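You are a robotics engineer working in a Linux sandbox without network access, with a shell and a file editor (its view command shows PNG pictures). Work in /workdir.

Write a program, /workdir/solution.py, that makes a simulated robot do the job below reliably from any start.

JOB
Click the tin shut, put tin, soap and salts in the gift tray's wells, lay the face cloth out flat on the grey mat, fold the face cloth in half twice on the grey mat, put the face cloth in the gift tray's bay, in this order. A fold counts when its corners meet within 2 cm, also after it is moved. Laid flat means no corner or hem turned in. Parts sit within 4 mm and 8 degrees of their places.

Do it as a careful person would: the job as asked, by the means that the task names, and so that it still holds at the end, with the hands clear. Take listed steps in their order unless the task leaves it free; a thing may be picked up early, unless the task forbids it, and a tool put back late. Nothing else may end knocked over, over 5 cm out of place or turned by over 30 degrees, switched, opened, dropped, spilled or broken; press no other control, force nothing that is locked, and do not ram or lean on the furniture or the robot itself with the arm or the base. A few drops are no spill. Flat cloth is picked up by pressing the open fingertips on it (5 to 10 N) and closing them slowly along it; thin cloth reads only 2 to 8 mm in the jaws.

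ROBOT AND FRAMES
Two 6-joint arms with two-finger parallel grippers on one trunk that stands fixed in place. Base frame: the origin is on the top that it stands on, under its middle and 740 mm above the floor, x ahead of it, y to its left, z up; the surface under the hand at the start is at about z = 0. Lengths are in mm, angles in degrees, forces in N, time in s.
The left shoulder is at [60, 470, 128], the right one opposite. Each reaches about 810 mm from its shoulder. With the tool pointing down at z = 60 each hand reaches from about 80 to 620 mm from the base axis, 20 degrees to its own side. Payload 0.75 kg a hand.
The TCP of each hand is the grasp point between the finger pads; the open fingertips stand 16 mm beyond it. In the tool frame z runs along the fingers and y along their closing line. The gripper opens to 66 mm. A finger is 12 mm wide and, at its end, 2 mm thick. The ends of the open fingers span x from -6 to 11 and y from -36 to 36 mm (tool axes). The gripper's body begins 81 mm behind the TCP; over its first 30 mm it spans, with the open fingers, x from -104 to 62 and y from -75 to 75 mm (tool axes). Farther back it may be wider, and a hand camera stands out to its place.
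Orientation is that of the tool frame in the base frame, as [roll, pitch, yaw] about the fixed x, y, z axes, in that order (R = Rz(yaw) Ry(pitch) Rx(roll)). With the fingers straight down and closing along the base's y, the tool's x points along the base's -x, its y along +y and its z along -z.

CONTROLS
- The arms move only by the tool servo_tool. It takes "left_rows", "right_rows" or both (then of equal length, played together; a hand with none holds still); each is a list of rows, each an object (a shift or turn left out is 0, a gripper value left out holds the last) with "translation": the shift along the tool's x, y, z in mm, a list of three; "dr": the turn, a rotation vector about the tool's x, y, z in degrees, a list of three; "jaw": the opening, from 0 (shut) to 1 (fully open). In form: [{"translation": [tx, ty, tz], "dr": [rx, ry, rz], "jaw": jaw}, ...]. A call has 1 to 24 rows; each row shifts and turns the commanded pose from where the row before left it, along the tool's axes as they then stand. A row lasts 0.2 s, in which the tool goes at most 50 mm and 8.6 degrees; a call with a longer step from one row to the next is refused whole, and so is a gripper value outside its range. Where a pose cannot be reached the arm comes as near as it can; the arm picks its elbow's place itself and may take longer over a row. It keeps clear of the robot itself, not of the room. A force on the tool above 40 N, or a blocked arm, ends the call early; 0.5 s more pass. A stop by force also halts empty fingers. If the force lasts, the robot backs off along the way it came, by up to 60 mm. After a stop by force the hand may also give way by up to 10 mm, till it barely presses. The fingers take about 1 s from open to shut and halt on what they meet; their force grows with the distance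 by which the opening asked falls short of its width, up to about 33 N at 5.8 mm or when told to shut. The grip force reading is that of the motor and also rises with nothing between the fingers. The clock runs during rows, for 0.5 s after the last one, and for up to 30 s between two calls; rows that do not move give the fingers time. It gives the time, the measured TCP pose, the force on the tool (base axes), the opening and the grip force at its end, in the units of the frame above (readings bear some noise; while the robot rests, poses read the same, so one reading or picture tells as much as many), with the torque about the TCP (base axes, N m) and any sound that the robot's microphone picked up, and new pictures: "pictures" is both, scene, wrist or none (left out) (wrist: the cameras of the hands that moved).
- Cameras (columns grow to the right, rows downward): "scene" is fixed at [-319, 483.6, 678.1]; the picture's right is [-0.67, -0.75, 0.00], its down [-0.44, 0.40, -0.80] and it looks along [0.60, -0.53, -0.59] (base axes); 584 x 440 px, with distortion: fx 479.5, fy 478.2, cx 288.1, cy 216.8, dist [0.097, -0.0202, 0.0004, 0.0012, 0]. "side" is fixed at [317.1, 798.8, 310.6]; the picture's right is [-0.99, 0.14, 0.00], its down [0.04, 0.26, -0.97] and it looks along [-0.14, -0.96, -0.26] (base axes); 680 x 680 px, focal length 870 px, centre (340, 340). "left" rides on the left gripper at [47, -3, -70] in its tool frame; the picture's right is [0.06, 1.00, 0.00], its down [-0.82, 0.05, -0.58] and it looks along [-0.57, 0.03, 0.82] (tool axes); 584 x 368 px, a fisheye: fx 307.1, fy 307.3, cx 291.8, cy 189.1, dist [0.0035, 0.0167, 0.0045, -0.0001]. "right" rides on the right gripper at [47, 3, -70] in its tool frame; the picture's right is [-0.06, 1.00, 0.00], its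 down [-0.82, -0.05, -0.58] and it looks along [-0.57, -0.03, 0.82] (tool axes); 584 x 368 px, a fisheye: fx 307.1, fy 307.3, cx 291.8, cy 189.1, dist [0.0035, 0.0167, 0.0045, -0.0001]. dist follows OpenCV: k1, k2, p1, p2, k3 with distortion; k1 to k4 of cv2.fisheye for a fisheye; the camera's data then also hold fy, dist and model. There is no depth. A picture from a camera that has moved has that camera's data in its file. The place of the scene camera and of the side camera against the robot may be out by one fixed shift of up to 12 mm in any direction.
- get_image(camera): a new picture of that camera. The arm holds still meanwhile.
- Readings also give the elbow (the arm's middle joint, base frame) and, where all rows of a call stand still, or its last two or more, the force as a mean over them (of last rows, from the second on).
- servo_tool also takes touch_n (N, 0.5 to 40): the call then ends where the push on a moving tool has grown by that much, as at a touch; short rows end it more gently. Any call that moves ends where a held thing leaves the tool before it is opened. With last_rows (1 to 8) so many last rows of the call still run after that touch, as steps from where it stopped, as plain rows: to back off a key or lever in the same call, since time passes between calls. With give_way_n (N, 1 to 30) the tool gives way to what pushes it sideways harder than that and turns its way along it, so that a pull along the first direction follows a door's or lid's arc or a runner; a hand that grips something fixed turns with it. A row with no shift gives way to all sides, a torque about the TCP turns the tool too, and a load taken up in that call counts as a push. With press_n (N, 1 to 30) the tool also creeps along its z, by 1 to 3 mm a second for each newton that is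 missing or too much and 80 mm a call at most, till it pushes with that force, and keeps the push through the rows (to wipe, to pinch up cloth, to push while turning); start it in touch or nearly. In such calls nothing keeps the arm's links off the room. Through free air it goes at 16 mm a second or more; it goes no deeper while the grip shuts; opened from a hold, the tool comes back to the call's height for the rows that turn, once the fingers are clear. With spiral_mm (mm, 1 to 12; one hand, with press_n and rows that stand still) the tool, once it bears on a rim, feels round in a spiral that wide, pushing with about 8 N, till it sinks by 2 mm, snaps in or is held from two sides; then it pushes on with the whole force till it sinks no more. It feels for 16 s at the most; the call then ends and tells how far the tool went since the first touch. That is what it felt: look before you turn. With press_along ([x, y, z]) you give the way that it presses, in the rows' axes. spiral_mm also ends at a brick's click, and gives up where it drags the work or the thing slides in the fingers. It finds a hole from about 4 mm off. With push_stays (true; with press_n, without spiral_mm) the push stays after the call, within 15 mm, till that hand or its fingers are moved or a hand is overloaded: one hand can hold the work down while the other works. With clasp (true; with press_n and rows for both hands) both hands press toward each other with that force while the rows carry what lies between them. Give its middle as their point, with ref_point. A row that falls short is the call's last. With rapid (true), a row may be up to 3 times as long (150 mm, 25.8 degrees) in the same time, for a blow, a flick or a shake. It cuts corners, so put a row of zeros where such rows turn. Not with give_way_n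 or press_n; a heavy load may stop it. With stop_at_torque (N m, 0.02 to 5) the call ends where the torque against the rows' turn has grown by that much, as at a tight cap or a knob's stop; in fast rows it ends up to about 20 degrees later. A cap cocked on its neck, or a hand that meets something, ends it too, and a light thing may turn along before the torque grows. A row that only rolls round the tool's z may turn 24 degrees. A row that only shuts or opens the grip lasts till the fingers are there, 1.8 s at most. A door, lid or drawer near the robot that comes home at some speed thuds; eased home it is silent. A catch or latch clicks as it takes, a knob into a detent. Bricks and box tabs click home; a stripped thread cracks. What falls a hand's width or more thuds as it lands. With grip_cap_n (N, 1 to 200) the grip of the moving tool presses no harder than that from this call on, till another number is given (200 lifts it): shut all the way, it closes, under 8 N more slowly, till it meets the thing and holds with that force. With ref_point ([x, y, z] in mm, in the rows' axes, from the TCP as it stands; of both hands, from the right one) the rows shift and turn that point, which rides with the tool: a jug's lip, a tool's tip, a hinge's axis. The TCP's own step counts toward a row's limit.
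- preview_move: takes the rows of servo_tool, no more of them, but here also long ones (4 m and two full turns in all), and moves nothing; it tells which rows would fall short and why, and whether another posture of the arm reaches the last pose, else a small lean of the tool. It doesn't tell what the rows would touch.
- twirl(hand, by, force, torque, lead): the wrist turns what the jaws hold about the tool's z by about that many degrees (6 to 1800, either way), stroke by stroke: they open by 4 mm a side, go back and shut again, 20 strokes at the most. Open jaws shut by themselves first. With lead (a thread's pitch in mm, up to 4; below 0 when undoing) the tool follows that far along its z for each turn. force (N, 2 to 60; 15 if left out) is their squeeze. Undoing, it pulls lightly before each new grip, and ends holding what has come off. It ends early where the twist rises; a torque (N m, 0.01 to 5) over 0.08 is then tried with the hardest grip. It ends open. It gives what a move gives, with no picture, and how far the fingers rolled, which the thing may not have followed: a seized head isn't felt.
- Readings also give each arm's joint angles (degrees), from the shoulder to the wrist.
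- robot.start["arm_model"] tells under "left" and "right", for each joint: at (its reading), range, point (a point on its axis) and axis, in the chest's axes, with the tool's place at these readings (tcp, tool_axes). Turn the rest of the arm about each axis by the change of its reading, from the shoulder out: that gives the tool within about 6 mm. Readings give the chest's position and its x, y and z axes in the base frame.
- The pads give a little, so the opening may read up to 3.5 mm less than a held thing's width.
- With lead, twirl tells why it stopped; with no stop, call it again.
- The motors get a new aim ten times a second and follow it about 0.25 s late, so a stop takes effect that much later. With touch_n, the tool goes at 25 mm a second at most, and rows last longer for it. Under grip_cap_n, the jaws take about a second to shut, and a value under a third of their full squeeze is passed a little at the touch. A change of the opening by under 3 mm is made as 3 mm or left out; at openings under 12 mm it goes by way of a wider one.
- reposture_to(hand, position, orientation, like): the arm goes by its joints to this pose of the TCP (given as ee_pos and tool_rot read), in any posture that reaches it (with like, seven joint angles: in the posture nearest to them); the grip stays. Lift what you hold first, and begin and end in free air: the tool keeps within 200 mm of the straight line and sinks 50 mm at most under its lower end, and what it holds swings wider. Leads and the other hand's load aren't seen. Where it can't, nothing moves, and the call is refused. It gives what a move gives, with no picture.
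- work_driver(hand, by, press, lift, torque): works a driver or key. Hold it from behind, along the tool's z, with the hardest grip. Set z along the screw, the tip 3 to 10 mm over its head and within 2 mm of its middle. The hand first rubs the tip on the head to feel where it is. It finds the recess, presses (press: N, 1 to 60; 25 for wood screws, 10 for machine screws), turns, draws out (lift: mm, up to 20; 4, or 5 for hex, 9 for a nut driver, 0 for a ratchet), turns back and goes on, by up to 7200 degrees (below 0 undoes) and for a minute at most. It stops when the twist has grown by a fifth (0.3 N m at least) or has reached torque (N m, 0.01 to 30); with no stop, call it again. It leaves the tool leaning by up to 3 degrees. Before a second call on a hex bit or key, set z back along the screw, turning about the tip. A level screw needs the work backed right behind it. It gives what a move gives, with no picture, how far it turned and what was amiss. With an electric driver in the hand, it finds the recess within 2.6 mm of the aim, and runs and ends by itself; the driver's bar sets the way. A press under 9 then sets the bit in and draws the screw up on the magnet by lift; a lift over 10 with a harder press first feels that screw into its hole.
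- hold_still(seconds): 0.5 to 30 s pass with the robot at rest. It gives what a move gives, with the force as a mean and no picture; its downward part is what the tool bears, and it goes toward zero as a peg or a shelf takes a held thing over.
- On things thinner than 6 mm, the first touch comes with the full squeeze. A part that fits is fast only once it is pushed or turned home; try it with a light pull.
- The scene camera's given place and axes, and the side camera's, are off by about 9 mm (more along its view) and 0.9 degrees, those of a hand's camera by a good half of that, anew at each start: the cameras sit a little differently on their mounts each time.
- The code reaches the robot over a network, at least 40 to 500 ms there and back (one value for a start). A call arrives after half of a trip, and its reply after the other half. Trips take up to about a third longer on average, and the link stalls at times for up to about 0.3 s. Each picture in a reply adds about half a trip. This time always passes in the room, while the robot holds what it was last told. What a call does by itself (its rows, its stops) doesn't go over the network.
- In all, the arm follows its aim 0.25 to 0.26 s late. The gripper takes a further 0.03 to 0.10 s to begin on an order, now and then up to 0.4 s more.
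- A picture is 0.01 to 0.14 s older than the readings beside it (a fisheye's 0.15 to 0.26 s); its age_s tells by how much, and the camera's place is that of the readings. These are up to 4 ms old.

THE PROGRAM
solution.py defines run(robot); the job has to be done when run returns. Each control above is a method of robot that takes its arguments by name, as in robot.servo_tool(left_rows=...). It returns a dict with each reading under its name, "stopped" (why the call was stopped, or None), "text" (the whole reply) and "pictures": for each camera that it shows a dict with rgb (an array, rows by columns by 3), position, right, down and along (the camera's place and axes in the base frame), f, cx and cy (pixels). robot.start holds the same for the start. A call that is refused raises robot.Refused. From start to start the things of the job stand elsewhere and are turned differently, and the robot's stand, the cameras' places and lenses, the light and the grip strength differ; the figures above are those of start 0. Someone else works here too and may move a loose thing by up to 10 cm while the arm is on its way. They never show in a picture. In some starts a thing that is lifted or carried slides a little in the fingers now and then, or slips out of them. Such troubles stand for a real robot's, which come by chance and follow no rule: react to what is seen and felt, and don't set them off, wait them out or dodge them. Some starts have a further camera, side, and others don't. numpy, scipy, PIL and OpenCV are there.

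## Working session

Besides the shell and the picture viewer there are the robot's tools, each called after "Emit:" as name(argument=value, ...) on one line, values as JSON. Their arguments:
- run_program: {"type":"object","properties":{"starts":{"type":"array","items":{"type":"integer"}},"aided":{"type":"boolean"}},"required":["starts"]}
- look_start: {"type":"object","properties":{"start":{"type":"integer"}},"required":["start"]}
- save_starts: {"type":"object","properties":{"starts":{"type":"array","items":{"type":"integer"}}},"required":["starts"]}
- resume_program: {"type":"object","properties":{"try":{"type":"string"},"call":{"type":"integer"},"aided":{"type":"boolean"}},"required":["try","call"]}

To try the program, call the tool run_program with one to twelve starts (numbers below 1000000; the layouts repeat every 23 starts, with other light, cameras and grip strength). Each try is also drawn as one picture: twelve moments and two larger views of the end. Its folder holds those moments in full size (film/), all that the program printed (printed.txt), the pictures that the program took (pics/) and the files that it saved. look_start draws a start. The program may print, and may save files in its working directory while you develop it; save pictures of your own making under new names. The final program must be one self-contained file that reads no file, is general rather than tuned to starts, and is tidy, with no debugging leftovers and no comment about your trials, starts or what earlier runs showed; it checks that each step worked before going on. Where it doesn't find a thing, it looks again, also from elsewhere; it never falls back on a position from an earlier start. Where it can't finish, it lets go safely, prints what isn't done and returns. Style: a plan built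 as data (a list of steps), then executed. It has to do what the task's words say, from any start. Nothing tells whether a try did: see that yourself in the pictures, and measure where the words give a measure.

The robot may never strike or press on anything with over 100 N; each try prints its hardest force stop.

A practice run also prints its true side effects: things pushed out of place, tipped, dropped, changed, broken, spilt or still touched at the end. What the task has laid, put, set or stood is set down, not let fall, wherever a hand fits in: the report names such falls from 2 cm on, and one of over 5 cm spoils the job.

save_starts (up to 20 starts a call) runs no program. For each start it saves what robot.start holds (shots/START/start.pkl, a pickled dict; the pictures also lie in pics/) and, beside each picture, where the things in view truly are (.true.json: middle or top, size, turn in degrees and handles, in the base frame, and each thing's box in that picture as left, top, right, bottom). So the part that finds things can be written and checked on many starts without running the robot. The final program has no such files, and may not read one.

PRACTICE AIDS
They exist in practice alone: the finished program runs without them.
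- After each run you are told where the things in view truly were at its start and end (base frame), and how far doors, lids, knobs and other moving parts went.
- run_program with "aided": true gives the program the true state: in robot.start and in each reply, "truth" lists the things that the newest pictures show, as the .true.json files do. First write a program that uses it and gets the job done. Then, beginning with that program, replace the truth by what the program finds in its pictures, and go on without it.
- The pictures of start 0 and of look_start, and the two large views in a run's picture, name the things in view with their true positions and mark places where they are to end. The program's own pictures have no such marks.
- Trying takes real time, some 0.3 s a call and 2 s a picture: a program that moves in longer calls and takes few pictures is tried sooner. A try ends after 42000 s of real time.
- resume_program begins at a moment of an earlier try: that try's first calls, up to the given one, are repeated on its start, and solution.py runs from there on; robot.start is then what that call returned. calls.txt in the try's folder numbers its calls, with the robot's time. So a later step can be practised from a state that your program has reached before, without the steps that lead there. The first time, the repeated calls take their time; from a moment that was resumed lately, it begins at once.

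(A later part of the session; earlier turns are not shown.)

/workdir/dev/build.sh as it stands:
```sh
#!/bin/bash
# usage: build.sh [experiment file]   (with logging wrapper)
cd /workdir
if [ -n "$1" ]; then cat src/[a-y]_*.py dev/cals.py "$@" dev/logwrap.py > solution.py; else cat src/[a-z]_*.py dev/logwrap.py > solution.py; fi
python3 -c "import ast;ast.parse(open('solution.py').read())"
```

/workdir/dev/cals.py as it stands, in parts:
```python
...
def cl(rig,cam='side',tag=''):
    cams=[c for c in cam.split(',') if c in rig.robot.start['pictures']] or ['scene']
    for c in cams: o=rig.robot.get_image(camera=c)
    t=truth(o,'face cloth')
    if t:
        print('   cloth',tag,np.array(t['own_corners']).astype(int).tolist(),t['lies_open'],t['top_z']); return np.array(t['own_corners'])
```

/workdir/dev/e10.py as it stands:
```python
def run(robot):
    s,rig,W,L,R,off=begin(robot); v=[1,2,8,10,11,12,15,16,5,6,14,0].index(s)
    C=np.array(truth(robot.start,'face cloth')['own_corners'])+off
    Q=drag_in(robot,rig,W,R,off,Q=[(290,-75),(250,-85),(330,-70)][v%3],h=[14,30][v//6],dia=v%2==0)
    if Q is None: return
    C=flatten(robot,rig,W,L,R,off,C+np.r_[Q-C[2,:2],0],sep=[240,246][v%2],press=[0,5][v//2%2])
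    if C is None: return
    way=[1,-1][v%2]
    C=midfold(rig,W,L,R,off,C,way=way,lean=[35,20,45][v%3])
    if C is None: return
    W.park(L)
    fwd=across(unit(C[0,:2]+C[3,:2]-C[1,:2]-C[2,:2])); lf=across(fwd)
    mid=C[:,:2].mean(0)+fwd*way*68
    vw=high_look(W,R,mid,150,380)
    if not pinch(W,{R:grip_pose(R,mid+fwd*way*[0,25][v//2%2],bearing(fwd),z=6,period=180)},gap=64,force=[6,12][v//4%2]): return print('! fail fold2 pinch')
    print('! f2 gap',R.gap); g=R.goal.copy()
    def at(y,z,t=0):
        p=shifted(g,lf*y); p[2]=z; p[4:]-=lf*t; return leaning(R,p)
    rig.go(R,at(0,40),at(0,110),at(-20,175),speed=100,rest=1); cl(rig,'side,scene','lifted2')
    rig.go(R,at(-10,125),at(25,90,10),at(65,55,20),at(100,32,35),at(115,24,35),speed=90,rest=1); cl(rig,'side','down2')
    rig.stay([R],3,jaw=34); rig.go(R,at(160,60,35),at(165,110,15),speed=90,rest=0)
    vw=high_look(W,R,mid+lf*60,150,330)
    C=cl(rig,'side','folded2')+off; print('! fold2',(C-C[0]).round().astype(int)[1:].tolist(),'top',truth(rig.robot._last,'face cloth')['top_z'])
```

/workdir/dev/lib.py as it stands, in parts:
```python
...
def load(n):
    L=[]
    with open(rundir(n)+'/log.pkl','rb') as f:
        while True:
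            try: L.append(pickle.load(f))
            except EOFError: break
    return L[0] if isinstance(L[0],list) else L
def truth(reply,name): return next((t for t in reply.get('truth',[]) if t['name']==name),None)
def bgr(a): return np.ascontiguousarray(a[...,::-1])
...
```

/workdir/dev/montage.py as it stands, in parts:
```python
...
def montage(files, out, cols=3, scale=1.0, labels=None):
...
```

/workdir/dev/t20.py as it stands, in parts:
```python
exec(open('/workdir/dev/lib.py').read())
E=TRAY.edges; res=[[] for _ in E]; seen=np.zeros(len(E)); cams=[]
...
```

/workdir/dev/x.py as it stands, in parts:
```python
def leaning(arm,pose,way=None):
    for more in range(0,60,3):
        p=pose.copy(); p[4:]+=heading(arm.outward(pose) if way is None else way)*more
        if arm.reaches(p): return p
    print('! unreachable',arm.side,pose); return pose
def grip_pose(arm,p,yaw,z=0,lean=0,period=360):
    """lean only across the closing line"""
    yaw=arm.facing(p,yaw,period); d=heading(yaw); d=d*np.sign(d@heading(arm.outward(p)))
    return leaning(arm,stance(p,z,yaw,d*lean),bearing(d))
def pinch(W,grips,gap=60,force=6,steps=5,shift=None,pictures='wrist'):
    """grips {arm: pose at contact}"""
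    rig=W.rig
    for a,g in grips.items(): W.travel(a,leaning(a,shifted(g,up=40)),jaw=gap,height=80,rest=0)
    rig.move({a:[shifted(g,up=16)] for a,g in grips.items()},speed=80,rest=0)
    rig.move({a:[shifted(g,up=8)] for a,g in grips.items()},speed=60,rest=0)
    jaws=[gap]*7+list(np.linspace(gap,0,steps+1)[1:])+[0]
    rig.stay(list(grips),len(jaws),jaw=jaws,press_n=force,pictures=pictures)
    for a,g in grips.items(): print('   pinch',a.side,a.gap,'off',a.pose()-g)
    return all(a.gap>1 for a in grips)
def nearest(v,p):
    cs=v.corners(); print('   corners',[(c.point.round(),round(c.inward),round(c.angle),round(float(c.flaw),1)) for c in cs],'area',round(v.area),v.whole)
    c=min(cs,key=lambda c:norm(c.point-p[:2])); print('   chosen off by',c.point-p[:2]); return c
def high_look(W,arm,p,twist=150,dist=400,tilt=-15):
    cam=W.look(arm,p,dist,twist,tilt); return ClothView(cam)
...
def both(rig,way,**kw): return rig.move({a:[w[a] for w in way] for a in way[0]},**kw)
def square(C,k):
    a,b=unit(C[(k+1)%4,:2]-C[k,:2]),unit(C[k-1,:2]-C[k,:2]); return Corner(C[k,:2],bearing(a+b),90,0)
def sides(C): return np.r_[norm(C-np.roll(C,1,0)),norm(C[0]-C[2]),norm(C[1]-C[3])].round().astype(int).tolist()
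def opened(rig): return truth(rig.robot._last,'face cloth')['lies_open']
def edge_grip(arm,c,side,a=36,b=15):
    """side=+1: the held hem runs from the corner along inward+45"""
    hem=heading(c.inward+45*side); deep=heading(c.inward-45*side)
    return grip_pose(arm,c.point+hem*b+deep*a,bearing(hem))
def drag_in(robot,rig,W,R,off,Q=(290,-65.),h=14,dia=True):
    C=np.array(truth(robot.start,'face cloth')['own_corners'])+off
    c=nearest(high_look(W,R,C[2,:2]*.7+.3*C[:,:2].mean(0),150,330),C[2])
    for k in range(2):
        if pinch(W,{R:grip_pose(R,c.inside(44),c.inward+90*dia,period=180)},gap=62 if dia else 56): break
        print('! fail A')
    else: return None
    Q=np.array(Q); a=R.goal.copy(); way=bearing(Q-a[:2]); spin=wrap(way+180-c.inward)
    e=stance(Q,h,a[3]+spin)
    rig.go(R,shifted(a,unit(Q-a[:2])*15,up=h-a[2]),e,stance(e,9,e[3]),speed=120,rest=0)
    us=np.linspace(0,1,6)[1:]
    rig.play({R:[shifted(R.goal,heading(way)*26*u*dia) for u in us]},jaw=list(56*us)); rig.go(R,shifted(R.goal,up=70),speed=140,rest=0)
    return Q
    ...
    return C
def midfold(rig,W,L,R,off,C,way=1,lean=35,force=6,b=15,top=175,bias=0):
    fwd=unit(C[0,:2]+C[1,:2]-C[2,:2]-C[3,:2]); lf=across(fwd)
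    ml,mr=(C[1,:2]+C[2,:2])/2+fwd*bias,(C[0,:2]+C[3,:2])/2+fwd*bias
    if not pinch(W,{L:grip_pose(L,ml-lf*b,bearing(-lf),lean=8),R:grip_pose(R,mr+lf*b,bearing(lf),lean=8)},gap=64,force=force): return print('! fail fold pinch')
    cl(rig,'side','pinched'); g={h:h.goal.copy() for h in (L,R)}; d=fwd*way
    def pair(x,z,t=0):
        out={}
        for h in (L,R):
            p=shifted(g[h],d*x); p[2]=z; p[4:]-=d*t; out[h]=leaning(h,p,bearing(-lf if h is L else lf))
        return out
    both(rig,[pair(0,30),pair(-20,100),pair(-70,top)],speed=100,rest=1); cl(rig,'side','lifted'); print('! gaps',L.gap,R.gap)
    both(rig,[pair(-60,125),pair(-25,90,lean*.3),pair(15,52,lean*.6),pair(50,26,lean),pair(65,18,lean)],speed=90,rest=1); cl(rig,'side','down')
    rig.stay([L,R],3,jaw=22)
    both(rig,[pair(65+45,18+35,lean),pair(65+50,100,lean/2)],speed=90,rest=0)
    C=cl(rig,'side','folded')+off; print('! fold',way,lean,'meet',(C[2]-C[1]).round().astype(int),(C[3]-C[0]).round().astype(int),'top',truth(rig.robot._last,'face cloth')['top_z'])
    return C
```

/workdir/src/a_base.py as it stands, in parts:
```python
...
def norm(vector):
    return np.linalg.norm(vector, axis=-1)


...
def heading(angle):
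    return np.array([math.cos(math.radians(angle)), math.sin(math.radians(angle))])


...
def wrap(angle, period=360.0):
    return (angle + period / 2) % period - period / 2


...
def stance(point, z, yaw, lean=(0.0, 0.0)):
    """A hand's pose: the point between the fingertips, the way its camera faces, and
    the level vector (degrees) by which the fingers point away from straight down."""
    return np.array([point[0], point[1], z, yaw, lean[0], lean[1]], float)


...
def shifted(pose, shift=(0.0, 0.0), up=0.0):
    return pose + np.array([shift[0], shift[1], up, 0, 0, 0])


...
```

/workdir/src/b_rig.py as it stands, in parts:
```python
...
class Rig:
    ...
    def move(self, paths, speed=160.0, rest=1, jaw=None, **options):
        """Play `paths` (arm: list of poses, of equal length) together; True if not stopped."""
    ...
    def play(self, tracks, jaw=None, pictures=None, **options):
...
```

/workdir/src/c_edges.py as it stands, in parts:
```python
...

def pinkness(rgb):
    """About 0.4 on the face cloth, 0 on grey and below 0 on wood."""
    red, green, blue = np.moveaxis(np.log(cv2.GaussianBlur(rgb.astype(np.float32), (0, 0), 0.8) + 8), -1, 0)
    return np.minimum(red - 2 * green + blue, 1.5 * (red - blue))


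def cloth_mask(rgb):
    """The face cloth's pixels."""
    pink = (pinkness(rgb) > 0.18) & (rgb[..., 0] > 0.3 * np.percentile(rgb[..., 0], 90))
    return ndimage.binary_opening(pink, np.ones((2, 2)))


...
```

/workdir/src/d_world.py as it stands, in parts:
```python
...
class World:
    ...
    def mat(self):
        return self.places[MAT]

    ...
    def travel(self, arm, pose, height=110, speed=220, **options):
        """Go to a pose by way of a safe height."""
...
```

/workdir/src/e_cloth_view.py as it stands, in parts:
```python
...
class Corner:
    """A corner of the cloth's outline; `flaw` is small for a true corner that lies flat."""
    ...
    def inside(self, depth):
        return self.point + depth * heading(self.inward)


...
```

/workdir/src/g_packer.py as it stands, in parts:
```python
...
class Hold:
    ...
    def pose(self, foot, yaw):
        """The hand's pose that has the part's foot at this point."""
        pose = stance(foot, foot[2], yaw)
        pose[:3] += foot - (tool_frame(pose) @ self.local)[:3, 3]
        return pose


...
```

View /workdir/tmp/m1.png

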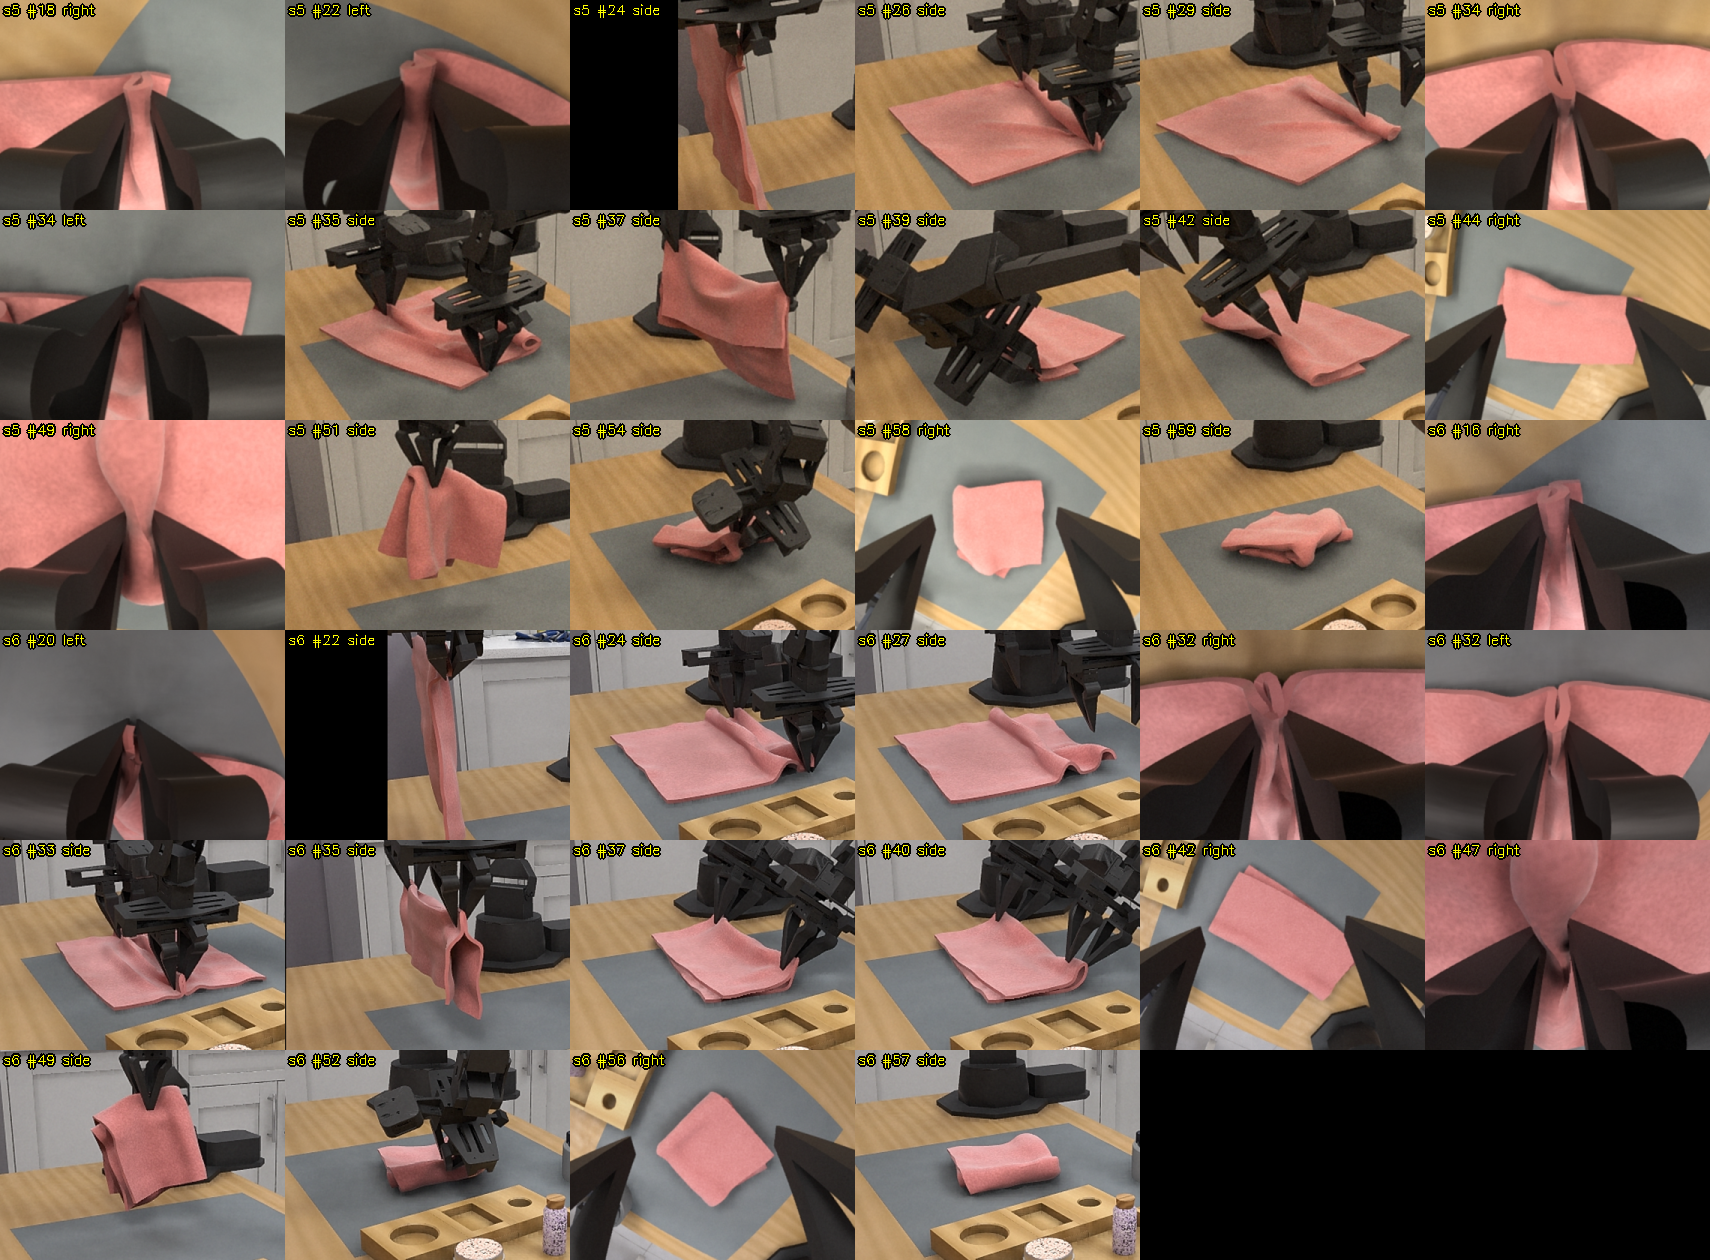

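```bash
cd /workdir
python3 - <<'E'
s=open('/workdir/dev/x.py').read()
s=s[:s.index('def drag_in')]+'''
def rub(W,starts,paths,gap=0,force=4,speed=100,z=8):
    """press the fingertips on the cloth and slide them: starts {arm:pose}, paths {arm:[poses]}"""
    rig=W.rig
    for a,g in starts.items(): W.travel(a,leaning(a,shifted(g,up=40)),jaw=gap,height=80,rest=0)
    rig.move({a:[shifted(g,up=z+6)] for a,g in starts.items()},speed=80,rest=0)
    rig.move({a:[shifted(g,up=z)] for a,g in starts.items()},speed=60,rest=0)
    pts={a:np.array([starts[a]]+list(paths[a])) for a in starts}
    length=max(norm(np.diff(p[:,:2],axis=0)).sum() for p in pts.values()); n=int(np.clip(length/(0.2*speed),3,17))
    tr={a:[None]*6+[shifted(np.array([np.interp(u,np.linspace(0,1,len(p)),col) for col in p.T]),up=z) for u in np.r_[np.arange(1,n+1)/n,1]] for a,p in pts.items()}
    ok=rig.play(tr,press_n=force,pictures='wrist')
    for a in starts: print('   rub',a.side,'off',a.pose()-pts[a][-1],a.force)
    rig.move({a:[leaning(a,shifted(a.goal,up=45))] for a in starts},speed=120,rest=0)
    return ok
def drag_in(robot,rig,W,R,off,Q=(270,-40.),wide=True,force=4,inward=-95):
    C=np.array(truth(robot.start,'face cloth')['own_corners'])+off
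    c=nearest(high_look(W,R,C[2,:2]*.7+.3*C[:,:2].mean(0),150,330),C[2])
    d=36 if wide else 20; a=grip_pose(R,c.inside(d),c.inward,period=180)
    e=stance(np.array(Q)+heading(inward)*d,0,a[3]+wrap(inward-c.inward))
    rub(W,{R:a},{R:[e]},gap=40*wide,force=force)
    return np.array(Q)
def flatten(robot,rig,W,L,R,off,C,sep=244,mode=0,a=45):
    vw=high_look(W,R,C[:,:2].mean(0)+[0,20],150,450); C=cl(rig,'scene','dragged')+off; c2=nearest(vw,C[2]); c3=nearest(vw,C[3])
    print('! seen',round(norm(c2.point-C[2,:2])),round(c2.flaw,1),round(norm(c3.point-C[3,:2])),round(c3.flaw,1),opened(rig))
    if norm(c2.point-C[2,:2])>15: c2=Corner(C[2,:2],-95,90,0)
    if norm(c3.point-C[3,:2])>15: return print('! corner not seen')
    if not pinch(W,{R:edge_grip(R,c3,1,a),L:edge_grip(L,c2,-1,a)},steps=3): return print('! fail pinch',L.gap,R.gap)
    m=W.mat[:2,3]; yl=max(m[1]+108,-55); xn=m[0]+178-280; ym=yl-140
    def pair(x,z,t=0,s=sep,roll=8): return {L:leaning(L,stance((x,ym+s/2),z,-90,(-t,-roll)),-90),R:leaning(R,stance((x,ym-s/2),z,90,(-t,roll)),90)}
    x1=xn+a+30; l=250-a; t=[0,20,0,20][mode]
    both(rig,[{L:shifted(L.goal,up=20),R:shifted(R.goal,up=20)},pair(300,170,0,sep-15),pair(x1+l+90,240)],speed=140,rest=1); print('! gaps',L.gap,R.gap)
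    both(rig,[pair(x1+dx,z,t*k) for dx,z,k in ((l+50,200,0),(l-20,140,.3),(110,75,.6),(50,42,1),(-6,34,1))],speed=120,rest=1,pictures='wrist'); cl(rig,'side','laid'); print('  ',L.pose(),R.pose())
    us=np.linspace(0,1,5)[1:]
    if mode in(0,3):
        both(rig,[pair(x1,18,t),pair(x1+4,10)],speed=60,rest=0,pictures='wrist')
        rig.play({h:[None]*5+[pair(x1+4-32*u,10)[h] for u in us] for h in (L,R)},jaw=[0]*5+list(64*us),press_n=4,pictures='wrist')
    else:
        rig.play({h:[pair(x1-6-20*u,34,t)[h] for u in np.r_[us,1]] for h in (L,R)},jaw=list(44*us),pictures='wrist')
    rig.move({h:[leaning(h,shifted(h.goal,up=50))] for h in (L,R)},rest=0)
    C=cl(rig,'side','released')+off; print('! flat',mode,sides(C),C[2:,2].astype(int),opened(rig))
    def tips(x): return {L:leaning(L,stance((x,yl-18),0,-90,(-10,-8)),-70),R:leaning(R,stance((x,yl-262),0,90,(-10,8)),90)}
    def at(arm,p): return leaning(arm,stance(p,0,-90 if arm is L else 90,(-10,-8 if arm is L else 8)),-70 if arm is L else 90)
    if min(sides(C)[:4])<273:
        e=tips(xn+262+90); rub(W,{L:at(L,square(C,1).inside(25)),R:at(R,square(C,0).inside(25))},{h:[e[h]] for h in e})
        C=cl(rig,'side','forth')+off; print('! forth',sides(C),C[2:,2].astype(int),opened(rig))
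        e=tips(xn+18); rub(W,{L:at(L,square(C,2).inside(25)),R:at(R,square(C,3).inside(25))},{h:[e[h]] for h in e})
        C=cl(rig,'side','back')+off; print('! back',sides(C),opened(rig))
    return C
'''+s[s.index('def midfold'):].replace('gap=64,force=force)','gap=64,force=force,steps=3)').replace("cl(rig,'side','pinched'); ","")
open('/workdir/dev/x.py','w').write(s)
s=open('/workdir/dev/e10.py').read()
s=s.replace("[1,2,8,10,11,12,15,16,5,6,14,0]","[1,2,10,11,12,16,5,6,14,0,3,7]").replace("Q=[(290,-75),(250,-85),(330,-70)][v%3],h=[14,30][v//6],dia=v%2==0","Q=(260,-40),wide=v%3>0,force=[3,5][v//6],inward=[-95,-95,-80][v%3]")
s=s.replace("sep=[240,246][v%2],press=[0,5][v//2%2]","mode=v%4").replace("way=[1,-1][v%2]","way=[1,-1][v//2%2]").replace("[0,25][v//2%2]","[0,20][v%2]").replace("force=[6,12][v//4%2])","force=[6,10][v//4%2],steps=3)").replace("'side,scene','lifted2'","'side','lifted2'")
open('/workdir/dev/e10.py','w').write(s)
# wood-relative cloth colour
exec(open('/workdir/dev/lib.py').read())
ims=[]
for run,st,k in ((12,12,10),(12,1,13),(12,6,11),(12,5,44),(12,5,34),(8,1,29)):
    L=load('/workdir/runs/%03d_start%d'%(run,st)); rgb=L[k]['out']['pictures']['right']['rgb']
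    r,g,b=np.moveaxis(np.log(cv2.GaussianBlur(rgb.astype(np.float32),(0,0),.8)+8),-1,0)
    ims+= [bgr(rgb),cv2.applyColorMap(np.clip((pinkness(rgb)+.3)*300,0,255).astype(np.uint8),cv2.COLORMAP_JET),cv2.applyColorMap(np.clip((rgb.max(2).astype(float)-215)*6,0,255).astype(np.uint8),cv2.COLORMAP_JET)]
    if st==12: print([rgb[y,x].tolist() for x,y in ((260,250),(330,180),(220,160),(150,60),(250,300),(400,50))])
montage(ims,'/workdir/tmp/m1.png',3,.7)
E
dev/build.sh dev/x.py dev/e10.py
```

```text
[[181, 180, 177], [253, 183, 174], [253, 201, 190], [255, 254, 191], [179, 185, 180], [253, 208, 142]]
```

View /workdir/tmp/m1.png

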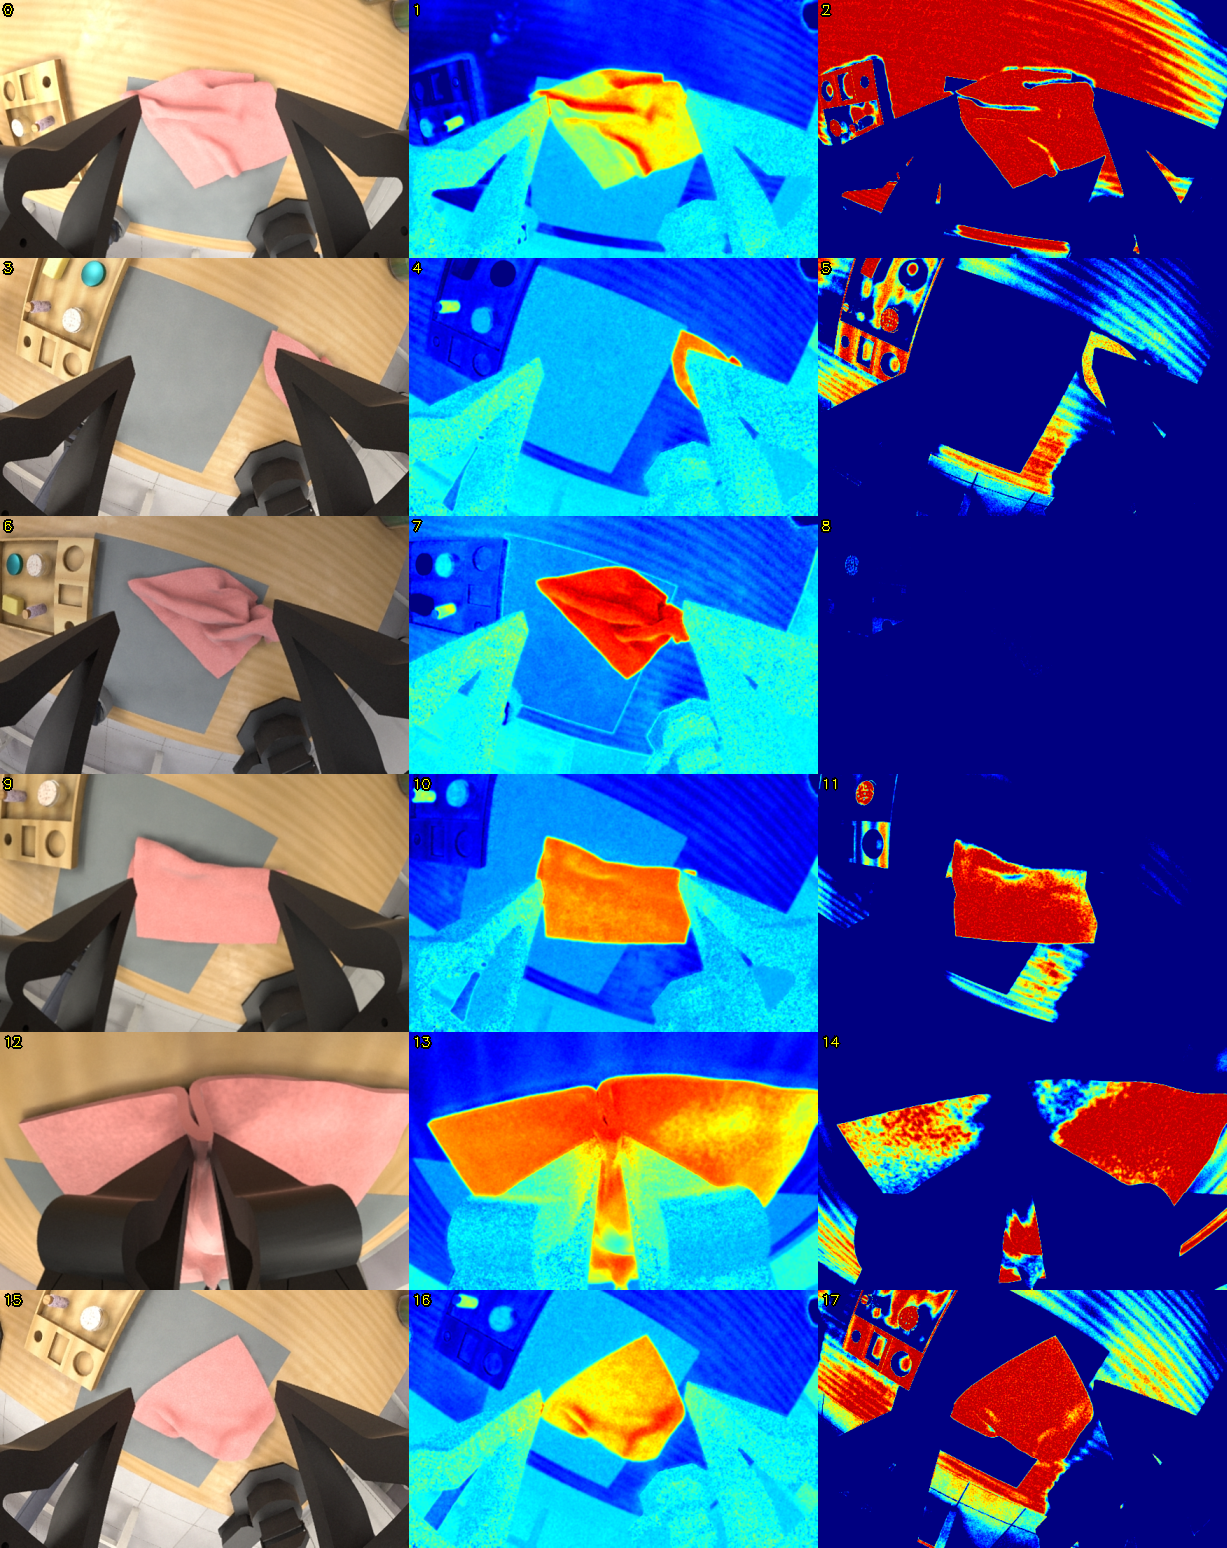

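```bash
cd /workdir && python3 - <<'E'
p='src/c_edges.py'; s=open(p).read()
old=s[s.index('def pinkness'):s.index('def cloth_mask')]
new='''def pinkness(rgb):
    """About 0.4 on the face cloth, 0 on grey and below 0 on wood; made up for where red is overexposed."""
    red, green, blue = np.moveaxis(np.log(cv2.GaussianBlur(rgb.astype(np.float32), (0, 0), 0.8) + 8), -1, 0)
    overexposed = np.clip((np.exp(red) - 246) / 12, 0, 1)
    return np.minimum(red - 2 * green + blue, 1.5 * (red - blue)) * (1 + 2 * overexposed)


'''
open(p,'w').write(s.replace(old,new))
E
dev/build.sh dev/x.py dev/e10.py
```

```text
(no output)
```

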